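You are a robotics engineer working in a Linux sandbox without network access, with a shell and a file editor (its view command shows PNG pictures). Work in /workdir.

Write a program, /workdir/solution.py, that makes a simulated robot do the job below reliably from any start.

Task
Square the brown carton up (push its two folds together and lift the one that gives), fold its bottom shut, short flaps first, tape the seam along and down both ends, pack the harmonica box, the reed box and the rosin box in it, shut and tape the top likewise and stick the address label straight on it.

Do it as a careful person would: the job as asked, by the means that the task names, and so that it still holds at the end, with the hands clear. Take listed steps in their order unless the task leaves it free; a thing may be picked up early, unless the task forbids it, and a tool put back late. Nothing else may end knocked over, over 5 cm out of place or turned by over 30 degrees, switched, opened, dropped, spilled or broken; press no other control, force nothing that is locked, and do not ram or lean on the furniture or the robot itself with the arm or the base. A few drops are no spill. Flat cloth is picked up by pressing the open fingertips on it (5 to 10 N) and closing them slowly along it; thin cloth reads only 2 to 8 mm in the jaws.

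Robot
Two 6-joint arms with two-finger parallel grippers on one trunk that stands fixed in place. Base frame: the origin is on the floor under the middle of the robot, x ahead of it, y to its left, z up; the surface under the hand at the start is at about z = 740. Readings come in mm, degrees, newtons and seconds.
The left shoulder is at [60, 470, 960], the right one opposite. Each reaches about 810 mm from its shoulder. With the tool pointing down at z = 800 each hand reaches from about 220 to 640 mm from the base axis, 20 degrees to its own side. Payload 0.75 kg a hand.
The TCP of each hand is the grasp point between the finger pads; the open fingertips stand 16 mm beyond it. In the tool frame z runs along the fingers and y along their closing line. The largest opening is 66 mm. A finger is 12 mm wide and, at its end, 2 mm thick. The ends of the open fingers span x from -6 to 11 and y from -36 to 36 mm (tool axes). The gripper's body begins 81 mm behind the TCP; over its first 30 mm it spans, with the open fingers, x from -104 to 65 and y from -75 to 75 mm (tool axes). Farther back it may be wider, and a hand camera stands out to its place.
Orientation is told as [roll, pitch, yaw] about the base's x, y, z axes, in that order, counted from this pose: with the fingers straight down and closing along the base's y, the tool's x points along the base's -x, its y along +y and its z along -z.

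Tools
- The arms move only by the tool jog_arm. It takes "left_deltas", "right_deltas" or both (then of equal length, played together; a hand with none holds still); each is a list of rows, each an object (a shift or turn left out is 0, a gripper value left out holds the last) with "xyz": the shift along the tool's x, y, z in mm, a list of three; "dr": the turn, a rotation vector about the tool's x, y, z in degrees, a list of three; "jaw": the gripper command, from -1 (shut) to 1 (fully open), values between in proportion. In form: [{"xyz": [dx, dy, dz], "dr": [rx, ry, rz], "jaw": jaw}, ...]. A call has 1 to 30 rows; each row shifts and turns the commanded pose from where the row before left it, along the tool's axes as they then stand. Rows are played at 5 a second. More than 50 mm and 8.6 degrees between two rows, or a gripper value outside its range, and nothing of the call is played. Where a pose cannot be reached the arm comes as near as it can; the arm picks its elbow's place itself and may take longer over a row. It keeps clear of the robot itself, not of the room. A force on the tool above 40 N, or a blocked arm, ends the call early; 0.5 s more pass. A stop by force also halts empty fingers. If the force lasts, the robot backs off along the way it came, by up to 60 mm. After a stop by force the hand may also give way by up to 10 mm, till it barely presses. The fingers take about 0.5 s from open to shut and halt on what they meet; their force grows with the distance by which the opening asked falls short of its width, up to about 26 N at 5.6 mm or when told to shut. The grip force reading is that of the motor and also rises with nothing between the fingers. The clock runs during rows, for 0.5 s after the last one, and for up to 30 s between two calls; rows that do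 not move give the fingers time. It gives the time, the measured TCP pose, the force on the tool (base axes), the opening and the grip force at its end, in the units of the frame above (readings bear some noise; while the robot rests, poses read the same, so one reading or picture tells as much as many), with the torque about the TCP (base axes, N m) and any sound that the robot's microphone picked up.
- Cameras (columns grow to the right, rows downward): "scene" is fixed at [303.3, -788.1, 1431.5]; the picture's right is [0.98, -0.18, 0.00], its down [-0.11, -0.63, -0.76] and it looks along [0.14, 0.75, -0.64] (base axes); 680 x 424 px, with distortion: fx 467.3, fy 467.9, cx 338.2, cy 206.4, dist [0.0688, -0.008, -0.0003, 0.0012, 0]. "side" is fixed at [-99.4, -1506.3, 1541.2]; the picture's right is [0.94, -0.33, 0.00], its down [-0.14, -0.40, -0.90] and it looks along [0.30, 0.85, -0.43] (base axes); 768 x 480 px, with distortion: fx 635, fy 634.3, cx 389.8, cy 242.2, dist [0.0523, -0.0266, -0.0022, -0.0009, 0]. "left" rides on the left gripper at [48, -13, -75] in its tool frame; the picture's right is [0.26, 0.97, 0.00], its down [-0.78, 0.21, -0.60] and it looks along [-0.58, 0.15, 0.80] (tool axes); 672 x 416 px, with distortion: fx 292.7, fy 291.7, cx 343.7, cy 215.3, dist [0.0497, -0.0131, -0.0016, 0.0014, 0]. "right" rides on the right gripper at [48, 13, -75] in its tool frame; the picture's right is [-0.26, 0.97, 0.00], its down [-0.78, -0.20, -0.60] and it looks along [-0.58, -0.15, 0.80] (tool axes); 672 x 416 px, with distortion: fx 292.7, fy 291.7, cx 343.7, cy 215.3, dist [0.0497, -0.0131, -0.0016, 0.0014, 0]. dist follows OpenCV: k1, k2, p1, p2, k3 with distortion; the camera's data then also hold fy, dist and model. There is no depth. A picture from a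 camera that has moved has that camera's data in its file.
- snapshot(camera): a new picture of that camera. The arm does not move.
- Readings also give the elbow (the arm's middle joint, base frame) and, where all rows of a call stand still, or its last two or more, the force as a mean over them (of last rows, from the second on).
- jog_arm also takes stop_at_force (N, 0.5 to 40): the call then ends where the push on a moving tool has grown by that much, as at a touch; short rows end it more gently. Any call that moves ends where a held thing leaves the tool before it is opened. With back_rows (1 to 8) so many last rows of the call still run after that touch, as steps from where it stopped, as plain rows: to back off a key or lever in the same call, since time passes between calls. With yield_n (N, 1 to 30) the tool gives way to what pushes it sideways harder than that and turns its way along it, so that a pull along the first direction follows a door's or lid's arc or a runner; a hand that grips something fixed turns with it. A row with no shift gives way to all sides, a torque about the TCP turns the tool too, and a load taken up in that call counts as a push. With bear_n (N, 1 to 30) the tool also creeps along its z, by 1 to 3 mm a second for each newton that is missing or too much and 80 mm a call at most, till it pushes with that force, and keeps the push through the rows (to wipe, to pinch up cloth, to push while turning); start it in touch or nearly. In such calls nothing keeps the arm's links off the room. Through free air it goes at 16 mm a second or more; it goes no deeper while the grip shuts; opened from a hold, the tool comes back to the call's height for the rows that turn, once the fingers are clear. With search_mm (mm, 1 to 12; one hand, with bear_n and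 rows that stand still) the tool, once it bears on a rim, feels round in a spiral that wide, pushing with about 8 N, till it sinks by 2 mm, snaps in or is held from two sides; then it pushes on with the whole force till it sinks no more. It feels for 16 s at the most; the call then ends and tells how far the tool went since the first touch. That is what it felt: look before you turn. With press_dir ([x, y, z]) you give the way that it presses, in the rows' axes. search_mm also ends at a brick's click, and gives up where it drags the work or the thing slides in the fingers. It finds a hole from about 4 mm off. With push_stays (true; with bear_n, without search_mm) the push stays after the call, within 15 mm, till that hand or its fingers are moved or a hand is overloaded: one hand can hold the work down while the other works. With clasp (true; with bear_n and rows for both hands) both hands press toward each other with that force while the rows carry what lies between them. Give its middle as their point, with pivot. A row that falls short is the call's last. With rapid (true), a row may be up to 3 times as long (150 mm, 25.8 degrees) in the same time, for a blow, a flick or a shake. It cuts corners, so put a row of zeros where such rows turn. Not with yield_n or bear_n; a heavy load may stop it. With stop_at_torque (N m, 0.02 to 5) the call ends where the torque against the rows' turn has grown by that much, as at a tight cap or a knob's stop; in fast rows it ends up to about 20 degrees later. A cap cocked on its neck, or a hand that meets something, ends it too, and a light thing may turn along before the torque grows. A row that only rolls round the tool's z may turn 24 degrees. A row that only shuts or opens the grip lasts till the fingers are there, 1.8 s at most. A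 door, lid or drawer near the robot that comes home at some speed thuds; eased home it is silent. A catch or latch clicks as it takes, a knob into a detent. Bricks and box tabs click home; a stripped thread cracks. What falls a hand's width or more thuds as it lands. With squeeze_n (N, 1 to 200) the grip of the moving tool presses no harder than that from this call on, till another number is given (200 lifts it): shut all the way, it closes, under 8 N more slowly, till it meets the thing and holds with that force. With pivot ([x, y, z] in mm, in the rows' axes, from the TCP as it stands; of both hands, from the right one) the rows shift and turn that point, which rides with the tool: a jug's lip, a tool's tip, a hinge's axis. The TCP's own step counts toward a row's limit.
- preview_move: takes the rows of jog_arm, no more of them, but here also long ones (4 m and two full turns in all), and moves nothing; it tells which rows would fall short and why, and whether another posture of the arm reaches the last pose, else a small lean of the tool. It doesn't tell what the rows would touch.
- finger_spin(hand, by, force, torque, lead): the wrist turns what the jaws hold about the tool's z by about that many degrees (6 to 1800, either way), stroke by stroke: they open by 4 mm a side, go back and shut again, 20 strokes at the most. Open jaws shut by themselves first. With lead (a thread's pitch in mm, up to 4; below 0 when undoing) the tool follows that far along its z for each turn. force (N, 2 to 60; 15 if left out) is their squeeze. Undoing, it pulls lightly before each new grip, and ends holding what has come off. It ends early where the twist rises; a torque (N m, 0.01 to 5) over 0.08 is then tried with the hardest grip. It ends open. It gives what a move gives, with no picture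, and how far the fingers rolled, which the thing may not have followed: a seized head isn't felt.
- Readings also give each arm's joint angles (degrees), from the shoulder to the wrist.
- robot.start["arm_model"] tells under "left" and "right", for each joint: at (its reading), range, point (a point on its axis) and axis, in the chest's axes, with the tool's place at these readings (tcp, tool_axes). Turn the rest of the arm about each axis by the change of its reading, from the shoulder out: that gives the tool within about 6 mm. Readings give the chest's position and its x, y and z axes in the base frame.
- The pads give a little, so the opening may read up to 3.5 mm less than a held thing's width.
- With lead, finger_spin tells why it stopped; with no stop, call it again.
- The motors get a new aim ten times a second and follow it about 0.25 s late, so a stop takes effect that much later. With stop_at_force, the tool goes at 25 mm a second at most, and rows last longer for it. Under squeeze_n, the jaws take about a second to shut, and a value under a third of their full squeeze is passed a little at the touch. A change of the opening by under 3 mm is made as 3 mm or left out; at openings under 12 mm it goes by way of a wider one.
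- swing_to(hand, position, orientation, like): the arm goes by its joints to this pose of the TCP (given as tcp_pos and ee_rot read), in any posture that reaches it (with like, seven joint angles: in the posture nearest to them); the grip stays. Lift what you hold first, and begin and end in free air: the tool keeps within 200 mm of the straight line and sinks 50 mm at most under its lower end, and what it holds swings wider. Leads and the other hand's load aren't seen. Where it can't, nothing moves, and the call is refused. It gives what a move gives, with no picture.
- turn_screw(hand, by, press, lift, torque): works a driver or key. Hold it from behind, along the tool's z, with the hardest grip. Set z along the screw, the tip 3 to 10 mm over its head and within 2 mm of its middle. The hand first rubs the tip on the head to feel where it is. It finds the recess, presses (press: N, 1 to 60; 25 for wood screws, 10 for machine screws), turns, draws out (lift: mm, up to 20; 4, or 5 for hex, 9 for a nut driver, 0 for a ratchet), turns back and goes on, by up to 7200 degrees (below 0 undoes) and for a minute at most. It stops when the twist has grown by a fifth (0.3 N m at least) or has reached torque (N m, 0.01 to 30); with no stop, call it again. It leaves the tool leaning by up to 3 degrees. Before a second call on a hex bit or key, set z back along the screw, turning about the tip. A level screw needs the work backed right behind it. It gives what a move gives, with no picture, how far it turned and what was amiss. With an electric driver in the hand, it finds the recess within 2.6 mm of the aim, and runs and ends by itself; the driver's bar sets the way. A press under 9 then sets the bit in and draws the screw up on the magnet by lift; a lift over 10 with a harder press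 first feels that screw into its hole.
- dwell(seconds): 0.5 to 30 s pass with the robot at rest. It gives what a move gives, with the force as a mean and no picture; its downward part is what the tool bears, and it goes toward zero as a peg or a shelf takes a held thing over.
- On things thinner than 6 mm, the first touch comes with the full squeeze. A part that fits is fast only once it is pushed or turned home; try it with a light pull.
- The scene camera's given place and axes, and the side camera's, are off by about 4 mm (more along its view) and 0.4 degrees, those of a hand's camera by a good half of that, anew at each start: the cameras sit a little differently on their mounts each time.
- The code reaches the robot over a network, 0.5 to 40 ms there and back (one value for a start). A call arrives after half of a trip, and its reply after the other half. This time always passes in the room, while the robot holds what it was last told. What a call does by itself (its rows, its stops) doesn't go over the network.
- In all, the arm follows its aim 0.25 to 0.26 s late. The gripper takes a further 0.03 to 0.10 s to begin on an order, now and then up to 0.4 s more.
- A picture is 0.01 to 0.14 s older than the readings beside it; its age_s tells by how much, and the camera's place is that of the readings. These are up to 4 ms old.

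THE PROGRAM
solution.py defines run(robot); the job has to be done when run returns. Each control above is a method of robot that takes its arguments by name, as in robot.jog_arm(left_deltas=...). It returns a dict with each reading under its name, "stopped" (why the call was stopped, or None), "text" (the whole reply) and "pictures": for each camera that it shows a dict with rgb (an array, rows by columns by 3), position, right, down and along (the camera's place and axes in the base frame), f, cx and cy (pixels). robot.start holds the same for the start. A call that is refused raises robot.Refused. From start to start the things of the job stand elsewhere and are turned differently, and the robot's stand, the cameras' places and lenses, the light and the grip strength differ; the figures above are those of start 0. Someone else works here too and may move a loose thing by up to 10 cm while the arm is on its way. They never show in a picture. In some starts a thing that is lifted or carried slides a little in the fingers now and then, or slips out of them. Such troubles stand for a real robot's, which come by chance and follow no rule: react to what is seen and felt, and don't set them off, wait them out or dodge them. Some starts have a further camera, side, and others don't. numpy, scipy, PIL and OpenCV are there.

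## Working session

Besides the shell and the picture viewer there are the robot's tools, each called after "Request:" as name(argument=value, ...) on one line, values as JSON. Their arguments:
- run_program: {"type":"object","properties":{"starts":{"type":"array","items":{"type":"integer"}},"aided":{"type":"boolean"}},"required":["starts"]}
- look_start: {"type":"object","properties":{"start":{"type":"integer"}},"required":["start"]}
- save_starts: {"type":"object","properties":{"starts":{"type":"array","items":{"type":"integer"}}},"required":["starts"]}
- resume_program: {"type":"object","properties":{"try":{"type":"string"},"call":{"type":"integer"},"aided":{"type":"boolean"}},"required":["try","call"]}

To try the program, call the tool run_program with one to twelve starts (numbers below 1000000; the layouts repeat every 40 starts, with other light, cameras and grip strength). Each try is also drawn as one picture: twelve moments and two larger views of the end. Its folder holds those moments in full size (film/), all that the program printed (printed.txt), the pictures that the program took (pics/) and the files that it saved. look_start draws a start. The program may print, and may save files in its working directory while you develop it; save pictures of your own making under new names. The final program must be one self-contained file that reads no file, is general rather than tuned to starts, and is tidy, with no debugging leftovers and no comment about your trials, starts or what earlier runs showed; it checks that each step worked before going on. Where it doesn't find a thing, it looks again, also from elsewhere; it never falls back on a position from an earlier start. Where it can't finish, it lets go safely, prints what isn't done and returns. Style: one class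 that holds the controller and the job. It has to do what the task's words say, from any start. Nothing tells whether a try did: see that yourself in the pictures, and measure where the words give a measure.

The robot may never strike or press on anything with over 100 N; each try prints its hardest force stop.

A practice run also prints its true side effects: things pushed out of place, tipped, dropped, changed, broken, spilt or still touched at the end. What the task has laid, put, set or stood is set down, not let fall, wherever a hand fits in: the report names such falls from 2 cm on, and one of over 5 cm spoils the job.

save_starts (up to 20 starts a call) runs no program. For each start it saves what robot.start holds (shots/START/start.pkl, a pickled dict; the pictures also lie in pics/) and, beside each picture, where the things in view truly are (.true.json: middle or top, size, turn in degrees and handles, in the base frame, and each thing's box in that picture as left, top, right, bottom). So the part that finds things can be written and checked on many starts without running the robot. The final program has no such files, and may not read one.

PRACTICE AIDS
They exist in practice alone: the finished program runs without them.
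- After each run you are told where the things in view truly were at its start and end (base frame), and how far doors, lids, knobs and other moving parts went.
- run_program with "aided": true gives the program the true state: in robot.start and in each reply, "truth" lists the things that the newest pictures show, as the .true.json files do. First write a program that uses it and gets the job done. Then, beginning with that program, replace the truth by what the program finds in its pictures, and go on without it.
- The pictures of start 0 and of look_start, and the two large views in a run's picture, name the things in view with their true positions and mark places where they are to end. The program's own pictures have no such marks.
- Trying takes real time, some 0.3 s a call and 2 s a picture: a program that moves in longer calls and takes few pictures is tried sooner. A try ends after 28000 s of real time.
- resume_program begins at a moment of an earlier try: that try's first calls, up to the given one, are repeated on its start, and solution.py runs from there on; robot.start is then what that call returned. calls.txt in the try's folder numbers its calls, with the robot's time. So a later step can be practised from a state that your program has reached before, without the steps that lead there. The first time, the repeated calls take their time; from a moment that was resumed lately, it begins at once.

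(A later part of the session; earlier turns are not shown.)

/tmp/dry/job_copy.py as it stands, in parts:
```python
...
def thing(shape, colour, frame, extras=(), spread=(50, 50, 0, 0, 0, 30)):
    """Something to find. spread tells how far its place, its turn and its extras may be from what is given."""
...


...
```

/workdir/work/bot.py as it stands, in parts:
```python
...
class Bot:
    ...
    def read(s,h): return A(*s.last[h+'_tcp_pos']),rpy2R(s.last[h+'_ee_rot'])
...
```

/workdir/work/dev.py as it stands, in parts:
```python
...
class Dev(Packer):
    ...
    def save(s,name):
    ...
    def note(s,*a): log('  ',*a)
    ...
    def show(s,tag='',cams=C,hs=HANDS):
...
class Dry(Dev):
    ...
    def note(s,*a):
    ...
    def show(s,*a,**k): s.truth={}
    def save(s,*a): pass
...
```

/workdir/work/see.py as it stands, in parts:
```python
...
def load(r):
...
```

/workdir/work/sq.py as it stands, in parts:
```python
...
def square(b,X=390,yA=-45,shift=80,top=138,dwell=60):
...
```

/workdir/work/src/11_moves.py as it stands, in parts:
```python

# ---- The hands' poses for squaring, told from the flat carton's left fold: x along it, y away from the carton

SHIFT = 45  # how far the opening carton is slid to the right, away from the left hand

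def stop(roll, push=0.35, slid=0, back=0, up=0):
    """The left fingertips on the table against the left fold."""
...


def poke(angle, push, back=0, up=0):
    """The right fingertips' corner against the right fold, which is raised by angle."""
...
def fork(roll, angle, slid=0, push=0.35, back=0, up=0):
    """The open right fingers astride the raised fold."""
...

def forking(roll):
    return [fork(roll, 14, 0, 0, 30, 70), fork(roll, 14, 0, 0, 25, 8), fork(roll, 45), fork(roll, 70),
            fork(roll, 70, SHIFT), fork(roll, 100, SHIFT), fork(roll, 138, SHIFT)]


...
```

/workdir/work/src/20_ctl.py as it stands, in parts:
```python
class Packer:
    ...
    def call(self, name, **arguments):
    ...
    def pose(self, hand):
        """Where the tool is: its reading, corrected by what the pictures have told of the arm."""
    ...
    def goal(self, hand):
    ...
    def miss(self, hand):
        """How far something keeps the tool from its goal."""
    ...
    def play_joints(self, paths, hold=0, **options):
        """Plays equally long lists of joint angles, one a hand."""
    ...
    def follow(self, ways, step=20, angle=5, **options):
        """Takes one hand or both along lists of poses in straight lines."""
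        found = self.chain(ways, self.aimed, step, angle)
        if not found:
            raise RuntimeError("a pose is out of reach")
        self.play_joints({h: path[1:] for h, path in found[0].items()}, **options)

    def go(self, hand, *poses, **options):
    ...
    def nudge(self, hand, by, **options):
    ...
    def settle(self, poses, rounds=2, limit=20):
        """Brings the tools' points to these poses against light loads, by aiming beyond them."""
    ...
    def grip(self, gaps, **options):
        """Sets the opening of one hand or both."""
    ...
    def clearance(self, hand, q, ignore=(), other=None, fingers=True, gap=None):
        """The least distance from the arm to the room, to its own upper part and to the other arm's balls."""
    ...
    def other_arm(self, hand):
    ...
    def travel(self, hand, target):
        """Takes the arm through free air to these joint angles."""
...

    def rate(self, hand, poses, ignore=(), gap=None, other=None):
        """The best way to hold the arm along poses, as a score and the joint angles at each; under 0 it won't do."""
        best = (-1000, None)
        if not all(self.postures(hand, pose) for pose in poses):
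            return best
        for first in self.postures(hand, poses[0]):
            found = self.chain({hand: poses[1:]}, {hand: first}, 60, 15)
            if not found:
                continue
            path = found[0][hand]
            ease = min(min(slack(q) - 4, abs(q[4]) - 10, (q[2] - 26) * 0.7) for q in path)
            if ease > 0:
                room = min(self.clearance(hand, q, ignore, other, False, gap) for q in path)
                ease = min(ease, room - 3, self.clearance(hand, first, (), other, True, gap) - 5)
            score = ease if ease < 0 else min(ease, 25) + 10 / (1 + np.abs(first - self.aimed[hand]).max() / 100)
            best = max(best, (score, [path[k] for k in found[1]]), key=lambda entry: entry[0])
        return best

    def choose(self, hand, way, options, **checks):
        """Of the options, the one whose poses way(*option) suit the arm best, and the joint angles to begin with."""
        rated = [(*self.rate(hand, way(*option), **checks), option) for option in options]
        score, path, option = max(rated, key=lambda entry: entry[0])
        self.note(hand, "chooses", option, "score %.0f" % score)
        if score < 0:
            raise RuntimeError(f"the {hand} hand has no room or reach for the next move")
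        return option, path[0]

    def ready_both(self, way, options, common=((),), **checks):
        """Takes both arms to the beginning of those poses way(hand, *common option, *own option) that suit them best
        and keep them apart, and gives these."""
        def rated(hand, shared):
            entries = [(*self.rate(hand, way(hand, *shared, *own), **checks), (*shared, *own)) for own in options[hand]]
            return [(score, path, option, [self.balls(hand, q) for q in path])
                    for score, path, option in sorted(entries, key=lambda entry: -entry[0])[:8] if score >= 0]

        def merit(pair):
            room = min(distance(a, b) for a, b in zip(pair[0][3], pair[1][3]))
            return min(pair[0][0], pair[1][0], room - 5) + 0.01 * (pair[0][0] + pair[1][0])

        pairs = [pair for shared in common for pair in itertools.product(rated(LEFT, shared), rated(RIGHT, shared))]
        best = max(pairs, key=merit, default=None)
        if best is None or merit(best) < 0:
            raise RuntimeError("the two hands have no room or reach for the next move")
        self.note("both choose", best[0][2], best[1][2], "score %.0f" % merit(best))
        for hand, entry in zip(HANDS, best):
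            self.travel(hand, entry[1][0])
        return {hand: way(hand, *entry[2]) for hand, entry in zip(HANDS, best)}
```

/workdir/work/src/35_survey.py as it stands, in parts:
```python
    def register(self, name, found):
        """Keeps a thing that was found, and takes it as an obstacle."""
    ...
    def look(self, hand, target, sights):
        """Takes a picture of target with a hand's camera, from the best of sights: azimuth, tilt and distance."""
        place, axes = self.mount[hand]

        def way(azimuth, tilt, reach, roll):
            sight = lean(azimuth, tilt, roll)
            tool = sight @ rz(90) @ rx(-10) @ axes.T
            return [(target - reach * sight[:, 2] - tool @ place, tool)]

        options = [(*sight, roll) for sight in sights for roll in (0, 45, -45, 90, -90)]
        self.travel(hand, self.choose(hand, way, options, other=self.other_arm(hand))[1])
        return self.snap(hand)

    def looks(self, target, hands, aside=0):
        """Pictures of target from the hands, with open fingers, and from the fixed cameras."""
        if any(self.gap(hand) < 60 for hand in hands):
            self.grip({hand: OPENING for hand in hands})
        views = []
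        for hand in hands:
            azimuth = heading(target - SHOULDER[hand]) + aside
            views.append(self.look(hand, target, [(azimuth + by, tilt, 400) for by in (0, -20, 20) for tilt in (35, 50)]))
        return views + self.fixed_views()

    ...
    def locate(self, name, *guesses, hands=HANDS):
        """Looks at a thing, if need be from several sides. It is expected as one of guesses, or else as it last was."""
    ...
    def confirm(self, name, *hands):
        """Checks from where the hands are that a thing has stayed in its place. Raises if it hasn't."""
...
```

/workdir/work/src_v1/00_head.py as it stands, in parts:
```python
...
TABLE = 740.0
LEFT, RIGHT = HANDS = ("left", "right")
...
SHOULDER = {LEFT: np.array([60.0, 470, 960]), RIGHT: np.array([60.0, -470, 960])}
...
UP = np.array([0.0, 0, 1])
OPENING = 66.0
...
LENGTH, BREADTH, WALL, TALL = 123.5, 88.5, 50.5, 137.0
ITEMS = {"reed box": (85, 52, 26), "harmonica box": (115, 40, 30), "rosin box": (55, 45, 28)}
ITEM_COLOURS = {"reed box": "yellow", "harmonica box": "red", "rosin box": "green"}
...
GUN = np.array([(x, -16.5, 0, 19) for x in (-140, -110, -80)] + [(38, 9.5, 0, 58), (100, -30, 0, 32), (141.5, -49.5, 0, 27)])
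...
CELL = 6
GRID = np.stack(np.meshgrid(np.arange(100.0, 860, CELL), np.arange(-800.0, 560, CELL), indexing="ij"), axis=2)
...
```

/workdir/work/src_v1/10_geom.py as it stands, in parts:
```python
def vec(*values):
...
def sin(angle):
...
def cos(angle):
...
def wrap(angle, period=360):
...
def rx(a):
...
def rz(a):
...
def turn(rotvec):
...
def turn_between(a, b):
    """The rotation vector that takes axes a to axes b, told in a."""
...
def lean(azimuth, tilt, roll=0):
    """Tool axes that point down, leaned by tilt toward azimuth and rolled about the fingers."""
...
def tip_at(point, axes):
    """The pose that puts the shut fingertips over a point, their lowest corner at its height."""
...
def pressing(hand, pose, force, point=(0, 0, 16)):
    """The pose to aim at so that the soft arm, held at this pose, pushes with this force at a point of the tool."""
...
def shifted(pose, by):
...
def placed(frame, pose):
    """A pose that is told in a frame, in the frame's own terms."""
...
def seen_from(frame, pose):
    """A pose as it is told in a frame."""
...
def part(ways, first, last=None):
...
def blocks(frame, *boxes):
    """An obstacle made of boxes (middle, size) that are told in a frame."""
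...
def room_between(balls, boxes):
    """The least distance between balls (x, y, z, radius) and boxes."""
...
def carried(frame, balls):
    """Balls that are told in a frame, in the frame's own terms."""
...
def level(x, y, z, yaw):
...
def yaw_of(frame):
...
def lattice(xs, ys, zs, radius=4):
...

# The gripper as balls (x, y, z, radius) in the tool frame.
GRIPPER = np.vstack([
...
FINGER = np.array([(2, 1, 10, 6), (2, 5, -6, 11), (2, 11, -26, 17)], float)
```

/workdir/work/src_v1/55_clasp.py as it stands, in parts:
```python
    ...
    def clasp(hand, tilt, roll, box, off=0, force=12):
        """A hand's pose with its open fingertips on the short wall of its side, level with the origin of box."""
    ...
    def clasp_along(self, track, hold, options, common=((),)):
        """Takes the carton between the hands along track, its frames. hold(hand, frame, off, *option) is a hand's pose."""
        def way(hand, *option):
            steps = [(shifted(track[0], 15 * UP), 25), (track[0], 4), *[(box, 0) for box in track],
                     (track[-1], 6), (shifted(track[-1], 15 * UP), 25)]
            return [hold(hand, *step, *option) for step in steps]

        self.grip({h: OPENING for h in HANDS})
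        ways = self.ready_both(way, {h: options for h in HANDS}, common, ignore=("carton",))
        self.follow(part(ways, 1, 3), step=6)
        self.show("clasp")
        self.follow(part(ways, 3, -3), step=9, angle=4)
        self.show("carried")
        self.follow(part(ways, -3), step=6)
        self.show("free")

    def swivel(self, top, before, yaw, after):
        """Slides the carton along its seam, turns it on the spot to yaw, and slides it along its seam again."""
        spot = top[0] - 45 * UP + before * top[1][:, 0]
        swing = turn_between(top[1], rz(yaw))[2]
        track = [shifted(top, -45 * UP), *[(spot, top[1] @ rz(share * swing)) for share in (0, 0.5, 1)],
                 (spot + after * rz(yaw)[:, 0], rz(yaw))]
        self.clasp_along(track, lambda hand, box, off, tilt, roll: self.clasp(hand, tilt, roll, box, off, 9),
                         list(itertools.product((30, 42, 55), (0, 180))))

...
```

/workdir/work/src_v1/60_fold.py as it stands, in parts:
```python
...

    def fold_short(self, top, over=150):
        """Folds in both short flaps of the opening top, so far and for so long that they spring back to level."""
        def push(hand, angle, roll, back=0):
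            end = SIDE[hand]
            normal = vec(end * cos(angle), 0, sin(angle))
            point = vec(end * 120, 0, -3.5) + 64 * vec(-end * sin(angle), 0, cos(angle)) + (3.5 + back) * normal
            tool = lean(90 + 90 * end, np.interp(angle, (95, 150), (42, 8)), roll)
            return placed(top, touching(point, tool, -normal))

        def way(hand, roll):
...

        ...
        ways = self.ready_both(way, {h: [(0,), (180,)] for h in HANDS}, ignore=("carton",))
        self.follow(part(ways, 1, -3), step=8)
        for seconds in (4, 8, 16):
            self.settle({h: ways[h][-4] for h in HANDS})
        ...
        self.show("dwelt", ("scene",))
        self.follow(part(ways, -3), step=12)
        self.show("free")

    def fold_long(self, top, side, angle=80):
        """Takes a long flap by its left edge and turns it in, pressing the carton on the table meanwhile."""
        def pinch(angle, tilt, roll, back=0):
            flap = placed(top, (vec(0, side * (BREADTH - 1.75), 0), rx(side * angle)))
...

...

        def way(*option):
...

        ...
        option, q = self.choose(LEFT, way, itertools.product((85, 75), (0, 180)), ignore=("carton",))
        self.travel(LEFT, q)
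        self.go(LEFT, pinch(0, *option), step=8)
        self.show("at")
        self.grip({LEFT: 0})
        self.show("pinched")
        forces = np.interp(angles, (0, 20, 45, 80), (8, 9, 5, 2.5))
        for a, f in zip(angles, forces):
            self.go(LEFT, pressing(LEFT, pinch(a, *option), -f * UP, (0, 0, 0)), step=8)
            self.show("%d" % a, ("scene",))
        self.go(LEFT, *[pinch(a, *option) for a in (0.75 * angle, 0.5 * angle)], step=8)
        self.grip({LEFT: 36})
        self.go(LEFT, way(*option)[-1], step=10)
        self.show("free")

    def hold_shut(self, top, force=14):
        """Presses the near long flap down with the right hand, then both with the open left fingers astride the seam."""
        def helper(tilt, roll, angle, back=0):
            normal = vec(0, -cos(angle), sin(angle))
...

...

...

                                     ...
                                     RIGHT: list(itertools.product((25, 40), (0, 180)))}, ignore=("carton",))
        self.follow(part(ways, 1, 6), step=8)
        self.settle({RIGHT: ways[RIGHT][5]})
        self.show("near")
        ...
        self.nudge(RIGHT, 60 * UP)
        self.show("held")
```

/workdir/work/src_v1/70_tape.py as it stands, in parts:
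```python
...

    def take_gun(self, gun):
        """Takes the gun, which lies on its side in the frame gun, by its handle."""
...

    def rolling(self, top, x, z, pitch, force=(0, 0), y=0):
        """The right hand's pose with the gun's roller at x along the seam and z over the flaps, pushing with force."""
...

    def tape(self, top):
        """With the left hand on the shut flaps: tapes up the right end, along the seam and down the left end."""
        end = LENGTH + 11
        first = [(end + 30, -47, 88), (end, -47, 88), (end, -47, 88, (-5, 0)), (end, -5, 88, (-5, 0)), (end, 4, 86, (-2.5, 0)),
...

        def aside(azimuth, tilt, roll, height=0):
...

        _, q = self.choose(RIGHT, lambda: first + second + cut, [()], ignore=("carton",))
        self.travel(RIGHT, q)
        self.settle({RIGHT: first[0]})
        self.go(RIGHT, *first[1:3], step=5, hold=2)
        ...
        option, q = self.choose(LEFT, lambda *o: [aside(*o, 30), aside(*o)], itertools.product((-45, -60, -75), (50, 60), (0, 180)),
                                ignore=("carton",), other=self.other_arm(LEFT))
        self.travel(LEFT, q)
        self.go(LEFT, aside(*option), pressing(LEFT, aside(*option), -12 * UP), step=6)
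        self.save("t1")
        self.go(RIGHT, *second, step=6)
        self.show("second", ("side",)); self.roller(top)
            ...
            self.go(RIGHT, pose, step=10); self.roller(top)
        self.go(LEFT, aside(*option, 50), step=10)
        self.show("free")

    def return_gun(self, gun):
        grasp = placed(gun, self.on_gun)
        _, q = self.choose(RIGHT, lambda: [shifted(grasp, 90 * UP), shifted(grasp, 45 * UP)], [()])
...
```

```bash
cd /workdir/work; cat > src/40_plan.py <<'E'

    # ---- Making room

    def spot(self, wish, reach):
        """The carton's place near wish that is on the table, clear of the feeder and within reach of the left shoulder."""
        rim = rim_of(LENGTH, BREADTH, (20, 75))

        def merit(by):
            balls = carried(shifted(wish, by), rim)
            rooms = (balls[:, 0].min() - self.edge + 4, room_between(balls, self.room["label"] + self.room["clutter"]) - 20,
                     reach - np.linalg.norm((wish[0] + by - SHOULDER[LEFT])[:2]))
            return -np.sum(np.minimum(rooms, 0) ** 2) - 0.5 * np.linalg.norm(by)

        return shifted(wish, max((vec(x, y, 0) for x in range(-48, 90, 4) for y in range(-40, 60, 4)), key=merit))

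    def taping_place(self):
        return self.spot(level(384, -148, TABLE, -50), 700)

    def packing_place(self):
        return self.spot(level(335, -45, TABLE, -85), 600)

    def squaring_room(self, flat, *ignore):
        """How well the flat carton can be squared where flat puts it; under 0 it can't."""
        ignore = ("carton", "table", *ignore)
        fold = placed(flat, LEFT_FOLD)
        sweep = np.vstack([carried(fold, lattice(np.linspace(-137, 137, 7), np.linspace(-330, 20, 9), (75,), 0)),
                           carried(flat, rim_of(205, 137, (8,)))])
        room = min(room_between(sweep, self.obstacles(*ignore)), carried(flat, lattice((-215, 215), (-30,), (0,)))[:, 0].min() - self.edge)
        for hand, way, options in ((RIGHT, poking, [()]), (LEFT, stopping, [(90,), (-90,)]), (RIGHT, forking, [(90,), (-90,)])):
            if room >= 0:
                room = min(room, max(self.rate(hand, [placed(fold, pose) for pose in way(*option)], ignore,
                                               gap=OPENING * (way is forking))[0] for option in options))
        return room

    def ready_to_square(self, *ignore):
        flat = self.things["carton"].frame
        return abs(wrap(yaw_of(flat) + 90)) < 28 and flat[0][0] < 470 and self.squaring_room(flat, *ignore) > 2

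    def squaring_place(self, *ignore):
        """A place for the flat carton at which it can be squared, or None."""
        places = sorted(itertools.product(range(345, 461, 15), range(-310, -110, 15), range(-114, -65, 8)),
                        key=lambda p: math.hypot(p[0] - 390, p[1] + 250, 3 * (p[2] + 90)))
        frames = (level(x, y, TABLE, yaw) for x, y, yaw in places)
        return next((flat for flat in frames if self.squaring_room(flat, *ignore) > 9), None)

    def make_room(self):
        """Puts the gun and the small boxes aside where they are in the way, and slides the flat carton to where it can be squared."""
        flat = self.things["carton"].frame
        if not self.ready_to_square(*ITEMS):
            if self.squaring_place(*ITEMS) is None:
                self.take_gun()
                self.put_gun(level(*np.clip(self.places["gun"][0] + (30, -90, 0), (420, -720, 0), 1000), 10))
            flat = self.squaring_place(*ITEMS)
            if flat is None:
                raise RuntimeError("there is no room to square the carton")
        zones = (blocks(flat, ((-80, 0, 0), (590, 300, 100))) + blocks(self.things["carton"].frame, ((0, 0, 0), (440, 300, 100)))
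                 + blocks(self.taping_place(), ((0, 0, 0), (340, 260, 100))) + blocks(self.packing_place(), ((-60, 0, 0), (470, 260, 100))))
        for name in ITEMS:
            if room_between(self.footprint(name, self.things[name].frame), zones) < 0:
                self.park(name, zones)
        if not self.ready_to_square():
            self.slide_flat(flat)
            self.locate("carton")

    @staticmethod
    def footprint(name, frame, margin=0):
        return carried(frame, rim_of(ITEMS[name][0] / 2, ITEMS[name][1] / 2 + margin, (0,)))

    def park(self, name, zones):
        """Sets a small box down on bare table at the left, outside zones."""
        def free(frame):
            balls = self.footprint(name, frame, 25)
            cells = np.round((balls[:, :2] - GRID[0, 0]) / CELL).astype(int)
            return (self.bare[tuple(cells.T)].mean() > 0.9 and room_between(balls, self.obstacles("table", name)) > 18
                    and room_between(self.footprint(name, frame), zones) > 10)

        spots = sorted(itertools.product(range(260, 580, 12), range(160, 420, 12)), key=lambda p: math.hypot(p[0] - 330, 3 * (p[1] - 280)))
        spot = next((frame for x, y in spots for frame in [level(x, y, TABLE + ITEMS[name][2] / 2, 0)] if free(frame)), None)
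        if spot is None:
            raise RuntimeError(f"there is no room for the {name}")
        self.carry(name, [[placed(spot, level(0, 0, up, about)) for up in (60, 0)] for about in (0, 180)])
        self.confirm(name, LEFT)

    def slide_flat(self, goal):
        """Slides the flat carton to goal, by way of the place where it is best turned."""
        start = self.things["carton"].frame
        rim, obstacles = rim_of(205, 137, (8,)), self.obstacles("carton", "table", "shelf")
        swing = wrap(yaw_of(goal) - yaw_of(start))

        def track(via):
            return [start, *[(via, start[1] @ rz(share * swing)) for share in (0, 0.5, 1)], goal]

        def merit(via):
            marks = track(via)
            frames = [(a[0] + share * (b[0] - a[0]), a[1] @ turn(share * turn_between(a[1], b[1])))
                      for a, b in zip(marks, marks[1:]) for share in (0.2, 0.4, 0.6, 0.8, 1)]
            balls = np.vstack([carried(frame, rim) for frame in frames])
            room = min(room_between(balls, obstacles), balls[:, 0].min() - 150, 15)
            return room - 0.02 * (np.linalg.norm(via - start[0]) + np.linalg.norm(via - goal[0]))

        middle = (start[0] + goal[0]) / 2
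        self.drag("carton", track(max((middle + (x, y, 0) for x in range(-70, 71, 14) for y in range(-70, 71, 14)), key=merit)), 9)

    def drag(self, name, track, height):
        """Slides a thing along track, its frames, with the open right fingertips pressed on it at height."""
        def way(about):
            poses = [placed(frame, tip_at((0, 0, height), lean(about, 0))) for frame in track]
            return [shifted(poses[0], 60 * UP), *poses, shifted(poses[-1], 60 * UP)]

        self.grip({RIGHT: OPENING})
        poses = self.ready(RIGHT, way, [(about,) for about in range(0, 360, 45)], ignore=(name,))
        self.confirm(name, RIGHT)
        self.things[name].frame = track[-1]
        self.go(RIGHT, poses[1], *[pressing(RIGHT, pose, -7 * UP) for pose in poses[1:-1]], step=8, angle=4)
        self.settle({RIGHT: poses[-2]}, 3)
        self.show("dragged")
        self.go(RIGHT, *poses[-2:], step=10)
E
cat > src/50_square.py <<'E'

    # ---- Squaring the carton

    def square_up(self, over=138):
        """Pushes the carton's two folds together, lifts the one that gives, and bends the creases so that they stay square."""
        carton = self.things["carton"]
        lying = carton.shape is flat_shape
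        fold = placed(carton.frame, LEFT_FOLD if lying else level(-120, 0, -BREADTH, 90))
        angle = 0 if lying else carton.extras[0]

        def follow(step=8, **ways):
            self.follow({hand: [placed(fold, pose) for pose in poses] for hand, poses in ways.items()}, step=step)

        def ready(hand, way, options):
            option, q = self.choose(hand, lambda *option: [placed(fold, pose) for pose in way(*option)], options, ignore=("carton",))
            self.travel(hand, q)
            return option

        self.grip({LEFT: 0, RIGHT: 0})
        roll, = ready(LEFT, stopping, [(90,), (-90,)])
        if angle < 9:
            ready(RIGHT, poking, [()])
            self.confirm("carton")
            follow(6, left=[stop(roll, 0, 0, 12)], right=[poke(0, 0, 10, -4)])
            self.touch_table(LEFT, 4)
            self.touch_table(RIGHT, 4.5)
            follow(6, left=[stop(roll, 0)], right=[poke(0, 0)])
            self.show("in")
            angles = [0, 4, 8, 16, 25, 35, 45, 55, 65, 55, 45, 35, 25]
            pushes = np.interp(angles, (8, 25), (1.2, 0.3))
            follow(left=[stop(roll, push) for push in pushes[:9]], right=[poke(*step) for step in zip(angles, pushes)][:9])
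            self.show("65")
            follow(left=[stop(roll, push) for push in pushes[9:]], right=[poke(*step) for step in zip(angles, pushes)][9:])
            follow(right=[poke(25, 0, 20, 8), poke(25, 0, 30, 60)])
            self.show("poked")
            angle = 14
        else:
            follow(6, left=[stop(roll, 0, 0, 12), stop(roll)])
        self.grip({RIGHT: OPENING})
        twist, = ready(RIGHT, lambda roll: forking(roll, angle), [(90,), (-90,)])
        follow(20, right=[fork(twist, angle, 0, 0, 25, 8)])
        follow(right=[fork(twist, angle, 0, 0, 0, 3), *[fork(twist, a) for a in np.linspace(angle, 70, 10)[1:]]])
        self.show("70")
        follow(left=[stop(roll, 0, SHIFT, 0, 4)], right=[fork(twist, 70, SHIFT)])
        follow(right=[fork(twist, a, SHIFT) for a in (76, 82, 87)])
        for _ in range(3):
            moved = (self.miss(LEFT) @ fold[1])[1] + 2
            lead = moved - (self.miss(RIGHT) @ fold[1])[1]
            follow(right=[fork(twist, 87, SHIFT - lead)])
        self.show("87")
        follow(10, left=[stop(roll, 0, SHIFT, 30, 20), stop(roll, 0, SHIFT, 90, 70)],
               right=[fork(twist, 92, SHIFT - lead), fork(twist, 100, SHIFT - (lead + moved) / 2)])
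        follow(20, left=[stop(roll, 0, SHIFT, 150, 190)])
        angles = np.linspace(104, over, 10)
        slides = [SHIFT - moved + max(0, 170 * (cos(110) - cos(a))) for a in angles]
        follow(6, right=[fork(twist, *step) for step in zip(angles, slides)])
        self.show("over")
        for _ in range(2):
            self.call("dwell", seconds=30)
        self.show("dwelt")
        follow(right=[*[fork(twist, a, slides[-1]) for a in np.linspace(over, 88, 10)], fork(twist, 88, slides[-1], 0, 20, 45)])
        self.show("free")
        self.locate("carton", *[thing(tube_shape, "brown", placed(fold, level(0, -120 - slides[-1], BREADTH, -90)), (a,)) for a in (90, 70, 15)])

    def touch_table(self, hand, depth):
        """With the fingertips aimed depth into the table: takes the height at which they rest as the table's."""
        self.note("touch", hand, self.miss(hand)[2] - depth)
        self.shift[hand] = self.shift[hand] - np.clip(self.miss(hand)[2] - depth, -2, 2) * UP
E
cat > src/52_stand.py <<'E'

    def stand_up(self):
        """Takes the lying tube by its upper near flap and stands it at the taping place, that end up."""
        tube, place = self.things["carton"], self.taping_place()
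        swing = turn_between(tube.frame[1], place[1])[2]

        def tipped(pitch, lift):
            """The tube pitched up over its far lower edge, which is drawn to its place on the way."""
            late = max(pitch, 60)
            frame = tube.frame[1] @ rz((late - 60) / 30 * swing)
            first = tube.frame[0] + tube.frame[1] @ vec(85 * cos(tube.extras[0]), -TALL, 0)
            last = place[0] + frame @ (vec(0, -BREADTH, 0) + rx(90 - late) @ vec(0, 2 * BREADTH, 2 * TALL))
            axes = frame @ rx(90 - pitch)
            centre = first + min(pitch / 50, 1) * (last - first) - axes @ vec(0, BREADTH, TALL)
            return vec(*centre[:2], TABLE + BREADTH * cos(pitch) + TALL * sin(pitch) + lift), axes

        def hold(box, along, tilt, roll, back=0):
            tool = lean(0, tilt, roll)
            flap = placed(box, (vec(0, BREADTH - 2, WALL), rx(-8)))
            return placed(flap, (vec(along, 0, TALL - WALL - 11) - back * tool[:, 2], tool))

        track = [tipped(*step) for step in zip((0, 10, 20, 30, 40, 50, 60, 68, 76, 84, 90), (0, 2, 3, 4, 6, 8, 8, 5, 4, 3, 0))]

        def way(*option):
            return [hold(track[0], *option, 50), *[hold(box, *option) for box in track], hold(track[-1], *option, 50)]

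        self.grip({LEFT: 48})
        poses = self.ready(LEFT, way, [(*spot, roll) for spot in ((-55, 50), (-70, 40), (-70, 30)) for roll in (0, 180)], ignore=("carton",))
        self.confirm("carton", LEFT)
        self.go(LEFT, poses[1], step=10)
        self.grip({LEFT: 0})
        self.show("pinched")
        self.go(LEFT, *poses[2:-1], step=10, angle=3)
        self.grip({LEFT: 40})
        self.go(LEFT, poses[-1], step=10)
        self.show("free")
        self.locate("carton", thing(upturned_shape, "brown", shifted(place, (TALL + WALL) * UP), (0,) * 4), tube)
E
python3 - <<'E'
p='src/11_moves.py'; s=open(p).read()
s=s.replace('''SHIFT = 45 ''','''LEFT_FOLD = level(-205, 0, 0, 90)
SHIFT = 45 ''')
i=s.index('def forking'); s=s[:i]+'''def forking(roll, angle=14):
    return [fork(roll, angle, 0, 0, 30, 70), fork(roll, angle, 0, 0, 25, 8), fork(roll, 45), fork(roll, 70),
            fork(roll, 70, SHIFT), fork(roll, 100, SHIFT), fork(roll, 138, SHIFT)]
'''
open(p,'w').write(s)
p='src/10_geom.py'; s=open(p).read()
s=s.replace('''# The gripper as balls''','''def rim_of(length, breadth, heights):
    """Points round a rectangle of these half sizes, as balls."""
    xs, ys = (np.linspace(-half, half, int(half / 14) + 2) for half in (length, breadth))
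    return np.vstack([lattice(xs, ys[[0, -1]], heights, 0), lattice(xs[[0, -1]], ys, heights, 0)])


# The gripper as balls''')
open(p,'w').write(s)
p='src/20_ctl.py'; s=open(p).read()
s=s.replace("self.clearance(hand, first, (), other, True, gap) - 5)","self.clearance(hand, first, absent, other, True, gap) - 5)")
s=s.replace("def rate(self, hand, poses, ignore=(), gap=None, other=None):","def rate(self, hand, poses, ignore=(), gap=None, other=None, absent=()):")
s=s.replace('''        rated = [(*self.rate(hand, way(*option), **checks), option) for option in options]
''','''        other = self.other_arm(hand)
        rated = [(*self.rate(hand, way(*option), other=other, **checks), option) for option in options]
''')
s=s.replace('''    def ready_both(''','''    def ready(self, hand, way, options, **checks):
        """Takes an arm to the beginning of those poses way(*option) that suit it best, and gives these."""
        option, q = self.choose(hand, way, options, **checks)
        self.travel(hand, q)
        return way(*option)

    def ready_both(''')
open(p,'w').write(s)
p='src/40_plan.py'; s=open(p).read()
s=s.replace("gap=OPENING * (way is forking))[0]","gap=OPENING * (way is forking), absent=ignore[2:])[0]")
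open(p,'w').write(s)
p='src/35_survey.py'; s=open(p).read()
s=s.replace("self.travel(hand, self.choose(hand, way, options, other=self.other_arm(hand))[1])","self.ready(hand, way, options)")
s=s.replace("[(azimuth + by, tilt, 400) for by in (0, -20, 20) for tilt in (35, 50)]","[(azimuth + by, tilt, 470) for by in (0, -15, 15) for tilt in (35, 48)]")
open(p,'w').write(s)

p='src/55_clasp.py'; s=open(p).read()
s=s.replace('''        self.follow(part(ways, 1, 3), step=6)
''','''        self.confirm("carton")
        self.follow(part(ways, 1, 3), step=6)
''')
i=s.index('    def swivel(')
s=s[:i]+'''    def swivel(self, yaw):
        """Turns the carton on the spot to yaw."""
        carton = self.things["carton"]
        spot, swing = carton.frame[0] - 45 * UP, turn_between(carton.frame[1], rz(yaw))[2]
        self.clasp_along([(spot, carton.frame[1] @ rz(share * swing)) for share in (0, 0.5, 1)],
                         lambda hand, box, off, tilt, roll: self.clasp(hand, tilt, roll, box, off, 9),
                         list(itertools.product((30, 42, 55), (0, 180))))
        self.locate("carton", thing(carton.shape, "brown", level(*carton.frame[0], yaw), carton.extras))

    def shove(self, place):
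        """Slides the upright carton to place, held between the finger pads: first along its seam, then across."""
        carton = self.things["carton"]
        first, axes = vec(*carton.frame[0][:2], TABLE + 72), carton.frame[1]
        way = place + 74 * UP - first
        self.clasp_along([(p, axes) for p in (first, first + axes[:, 0] * (way @ axes[:, 0]), first + way)],
                         lambda hand, box, off: self.clasp(hand, 78, 0, box, off), [()])
        self.locate("carton", thing(carton.shape, "brown", (carton.frame[0] + way * (1, 1, 0), axes), carton.extras))

    def turn_over(self):
        """Lifts the taped carton between the finger pads, rolls it over and sets it down at the packing place."""
        place = self.packing_place()
        if abs(wrap(yaw_of(self.things["carton"].frame) - yaw_of(place))) > 8:
            self.swivel(yaw_of(place))
        top = self.things["carton"].frame
        first, last = top[0] - 72 * UP, place[0] + 72 * UP
        aloft = vec(*(first + last)[:2] / 2, TABLE + 240)
        steps = [(first, 0), (first + 90 * UP, 0), *[(aloft, over) for over in np.linspace(0, 180, 9)],
                 *[(last + up * UP, 180) for up in (100, 15, -2)]]

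        def hold(hand, step, off, sense, skew):
            middle, over = step
            return self.clasp(hand, 90 - 12 * cos(over), 180, (middle, top[1] @ rx(sense * over + skew)), off)

        self.clasp_along(steps, hold, [(0,), (18,), (-18,)], [(1,), (-1,)])
        self.locate("carton", thing(upright_shape, "brown", (place[0] + UPRIGHT * UP, top[1]), (0,) * 4), self.things["carton"])

    def to_taping_place(self):
        place = self.taping_place()
        if np.linalg.norm((self.things["carton"].frame[0] - place[0])[:2]) > 45:
            self.shove(place[0] + (16, 3, 0))
        self.swivel(yaw_of(place))
'''
open(p,'w').write(s)
p='src/00_head.py'; s=open(p).read()
s=s.replace('''ITEMS = {''','''UPRIGHT = 102.5  # the height of its walls' tops when it stands on its shut bottom
ITEMS = {''',1)
open(p,'w').write(s)
E
cat > src/58_pack.py <<'E'

    # ---- Moving the small boxes

    def carry(self, name, routes):
        """Takes a small box with the left hand and sets it down along the best of routes: lists of its poses."""
        box, (length, width, height) = self.things[name], ITEMS[name]
        other, opening = self.other_arm(LEFT), min(OPENING, width + 16)
        plans = []
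        for tilt, roll in itertools.product((0, 12, -12, 22, -22, 40, -40), (0, 180)):
            hold = tip_at((0, 0, 8 - height / 2), lean(0, tilt, roll))
            tool = placed(box.frame, hold)
            first, path = self.rate(LEFT, [shifted(tool, 70 * UP), tool], (name,), opening, other)
            if first > 0:
                fingers = self.balls(LEFT, path[1], opening)[:2 * len(FINGER)]
                first = min(first, 2 * room_between(fingers, self.obstacles("table", name)) + 12)
            for route in routes if first > 0 else ():
                second, later = self.rate(LEFT, [placed(pose, hold) for pose in route], (name,), width + 10, other)
                if second > 0:
                    plans.append((min(first, second) + 0.05 * (first + second), path[0], later[0], hold, route))
        if not plans:
            raise RuntimeError(f"the left hand finds no way to move the {name}")
        merit, q, later, hold, route = max(plans, key=lambda plan: plan[0])
        self.note(name, hold[1][:, 2], "score %.0f" % merit)
        self.grip({LEFT: OPENING})
        self.travel(LEFT, q)
        tool = placed(self.confirm(name, LEFT), hold)
        self.grip({LEFT: opening})
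        self.go(LEFT, shifted(tool, 30 * UP))
        self.settle({LEFT: shifted(tool, 30 * UP)})
        self.nudge(LEFT, -30 * UP, step=8)
        self.grip({LEFT: 0}, squeeze_n=10)
        self.show("gripped", ("scene",))
        self.check_grip(LEFT, name, width)
        del self.room[name]
        self.load[LEFT] = np.array([(*seen_from(hold, level(x, 0, 0, 0))[0], width / 2) for x in vec(-0.5, 0, 0.5) * (length - width)])
        self.go(LEFT, shifted(tool, 70 * UP), step=10)
        self.travel(LEFT, later)
        poses = [placed(pose, hold) for pose in route]
        self.settle({LEFT: poses[0]})
        self.check_grip(LEFT, name, width)
        poses = [shifted(pose, self.goal(LEFT)[0] - poses[0][0]) for pose in poses]
        self.go(LEFT, *poses[1:-1], step=12)
        self.go(LEFT, poses[-1], step=5)
        self.show("down", ("scene",))
        self.grip({LEFT: width + 8}, squeeze_n=200)
        self.load[LEFT] = np.zeros((0, 4))
        self.go(LEFT, *poses[-2::-1], step=12)
        self.grip({LEFT: OPENING})
        self.register(name, thing(box.shape, box.colour, level(*route[-1][0], yaw_of(route[-1]))))

    def check_grip(self, hand, name, width):
        if not width - 6 < self.gap(hand) < width + 4:
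            raise RuntimeError(f"the {name} isn't in the {hand} hand")

    def pack(self, name):
        """Sets a box into the carton: the two long ones side by side in its middle, the small one on them."""
        top = self.things["carton"].frame
        side, floor = {"reed box": (1, -95), "harmonica box": (-1, -95), "rosin box": (0, -66)}[name]
        _, width, height = ITEMS[name]
        rest = floor + width / 2 * sin(15 * abs(side)) + height / 2 * cos(15 * side)
        steps = [(0, 135, 0), (0, 20, 0), (0, floor + 55, 0), (28, floor + 47, 15), (28, rest, 15)]
        self.room["carton"] = blocks(top, *[((s * (LENGTH - 2), 0, -8), (4, 2 * BREADTH, 188)) for s in (1, -1)],
                                     *[((0, s * (BREADTH - 2), -8), (2 * LENGTH, 4, 188)) for s in (1, -1)])
        self.carry(name, [[placed(top, (vec(0, y * side, z), rx(roll * side) @ rz(about))) for y, z, roll in steps] for about in (0, 180)])
        del self.room[name]
        self.things[name].frame = placed(top, level(0, 28 * side, floor + height / 2, 0))
        self.show("packed", ("scene", "left"))
        self.register("carton", self.things["carton"])
E
python3 - <<'E'
p='src/20_ctl.py'; s=open(p).read()
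s=s.replace('''        self.play_joints({h: path[1:] for h, path in found[0].items()}, **options)''','''        if len(found[1]) > 1:
            self.play_joints({h: path[1:] for h, path in found[0].items()}, **options)''')
open(p,'w').write(s)
p='src/60_fold.py'; s=open(p).read()
s=s.replace('''    def fold_short(self, top, over=150):
        """Folds in both short flaps of the opening top, so far and for so long that they spring back to level."""
''','''    def expect_flaps(self, near, right, far, left):
        """Looks at the carton, whose upper flaps should be turned in by these angles."""
        carton = self.things["carton"]
        return self.locate("carton", thing(carton.shape, "brown", carton.frame, (near, right, far, left)), carton).extras

    def fold_short(self, over=150):
        """Folds in both short flaps, so far and for so long that they spring back to level."""
        top = self.things["carton"].frame

''')
s=s.replace('''        self.follow(part(ways, 1, -3), step=8)
''','''        self.confirm("carton")
        self.follow(part(ways, 1, -3), step=8)
''')
s=s.replace('''        self.follow(part(ways, -3), step=12)
        self.show("free")
''','''        self.follow(part(ways, -3), step=12)
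        self.show("free")
        self.expect_flaps(0, 90, 0, 90)
''')
s=s.replace('''    def fold_long(self, top, side, angle=80):
        """Takes a long flap by its left edge and turns it in, pressing the carton on the table meanwhile."""
''','''    def fold_long(self, side, angle=80):
        """Takes a long flap by its left edge and turns it in, pressing the carton on the table meanwhile."""
        top, flaps = self.things["carton"].frame, self.things["carton"].extras.copy()

''')
s=s.replace('''        self.travel(LEFT, q)
        self.go(LEFT, pinch(0, *option), step=8)
        self.show("at")
''','''        self.travel(LEFT, q)
        self.confirm("carton")
        self.go(LEFT, pinch(0, *option), step=8)
''')
s=s.replace('''        for a, f in zip(angles, forces):
            self.go(LEFT, pressing(LEFT, pinch(a, *option), -f * UP, (0, 0, 0)), step=8)
            self.show("%d" % a, ("scene",))
''','''        self.go(LEFT, *[pressing(LEFT, pinch(a, *option), -force * UP, (0, 0, 0)) for a, force in zip(angles, forces)], step=6, hold=3)
        self.show("folded", ("scene",))
''')
s=s.replace('''        self.go(LEFT, way(*option)[-1], step=10)
        self.show("free")
''','''        self.go(LEFT, way(*option)[-1], step=10)
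        self.show("free")
        flaps[1 + side] = 38
        self.expect_flaps(*flaps)
''')
s=s.replace('''    def hold_shut(self, top, force=14):
        """Presses the near long flap down with the right hand, then both with the open left fingers astride the seam."""
''','''    def hold_shut(self, force=14):
        """Presses the near long flap down with the right hand, then both with the open left fingers astride the seam."""
        carton = self.things["carton"]
        top = carton.frame

''')
s=s.replace('''        self.follow(part(ways, 1, 6), step=8)
''','''        self.confirm("carton")
        self.follow(part(ways, 1, 6), step=8)
''')
s=s.replace('''        self.show("held")
''','''        self.show("held")
        self.register("carton", thing(carton.shape, "brown", top, (90,) * 4))
''')
open(p,'w').write(s)

p='src/70_tape.py'; s=open(p).read()
i=s.index('    def take_gun'); j=s.index('    def rolling')
s=s[:i]+'''    def take_gun(self):
        """Takes the gun, which lies on its side, by its handle."""
        grasp = placed(self.things["gun"].frame, GUN_GRASP)
        self.grip({RIGHT: OPENING})
        self.ready(RIGHT, lambda: [shifted(grasp, 80 * UP), grasp], [()], ignore=("gun",), gap=50)
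        gun = self.confirm("gun", RIGHT)
        self.places.setdefault("gun", gun)
        grasp = placed(gun, GUN_GRASP)
        self.grip({RIGHT: 50})
        self.go(RIGHT, shifted(grasp, 35 * UP))
        self.go(RIGHT, grasp, step=8)
        self.settle({RIGHT: grasp})
        self.grip({RIGHT: 0})
        self.check_grip(RIGHT, "gun", 23)
        self.on_gun = seen_from(gun, self.pose(RIGHT))
        self.burden[RIGHT] = 4.5, vec(25, -17, 26)
        self.load[RIGHT] = carried(seen_from(self.on_gun, level(0, 0, 0, 0)), GUN)
        self.go(RIGHT, shifted(grasp, 30 * UP), shifted(grasp, 150 * UP), step=8)
        del self.room["gun"]
        self.show("lifted", ("scene", "right"))

'''+s[j:]
s=s.replace('''    def tape(self, top):
        """With the left hand on the shut flaps: tapes up the right end, along the seam and down the left end."""
''','''    def tape(self):
        """Holds the flaps shut with the left hand, and tapes up the right end, along the seam and down the left end."""
        self.hold_shut()
        self.take_gun()
        top = self.confirm("carton")
''')
s=s.replace("ignore=(\"carton\",), other=self.other_arm(LEFT))","ignore=(\"carton\",))")
s=s.replace('''        _, q = self.choose(RIGHT, lambda: first + second + cut, [()], ignore=("carton",))
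        self.travel(RIGHT, q)
''','''        score, path = self.rate(RIGHT, first + second + cut, ("carton",))
        self.note("taping score", score)
        if score < 0:
            raise RuntimeError("the gun doesn't reach along the seam")
        self.travel(RIGHT, path[0])
''')
s=s.replace('        self.save("t1")\n','')
s=s.replace('''        self.go(LEFT, aside(*option, 50), step=10)
        self.show("free")
''','''        self.go(LEFT, aside(*option, 50), step=10)
        self.show("free")
        self.put_gun(self.places["gun"])
        self.expect_flaps(90, 90, 90, 90)
''')
i=s.index('    def return_gun')
s=s[:i]+'''    def put_gun(self, gun):
        grasp = placed(gun, self.on_gun)
        self.ready(RIGHT, lambda: [shifted(grasp, 90 * UP), shifted(grasp, 45 * UP)], [()])
        self.go(RIGHT, shifted(grasp, 20 * UP))
        self.go(RIGHT, grasp, step=5)
        self.burden[RIGHT], self.load[RIGHT], self.on_gun = (0, np.zeros(3)), np.zeros((0, 4)), None
        self.go(RIGHT, grasp, hold=1)
        self.grip({RIGHT: 50})
        self.go(RIGHT, shifted(grasp, 80 * UP), step=10)
        self.register("gun", thing(gun_shape, "blue", gun))
        self.grip({RIGHT: OPENING})
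        self.confirm("gun", RIGHT)
'''
open(p,'w').write(s)
p='src/11_moves.py'; s=open(p).read()
s=s.replace('''

# ---- The hands' poses for''','''GUN_GRASP = vec(-38, -16.5, -3), lean(0, 45, 180)  # the right hand's pose in the gun's frame


# ---- The hands' poses for''')
open(p,'w').write(s)
E
```

```text
(no output)
```

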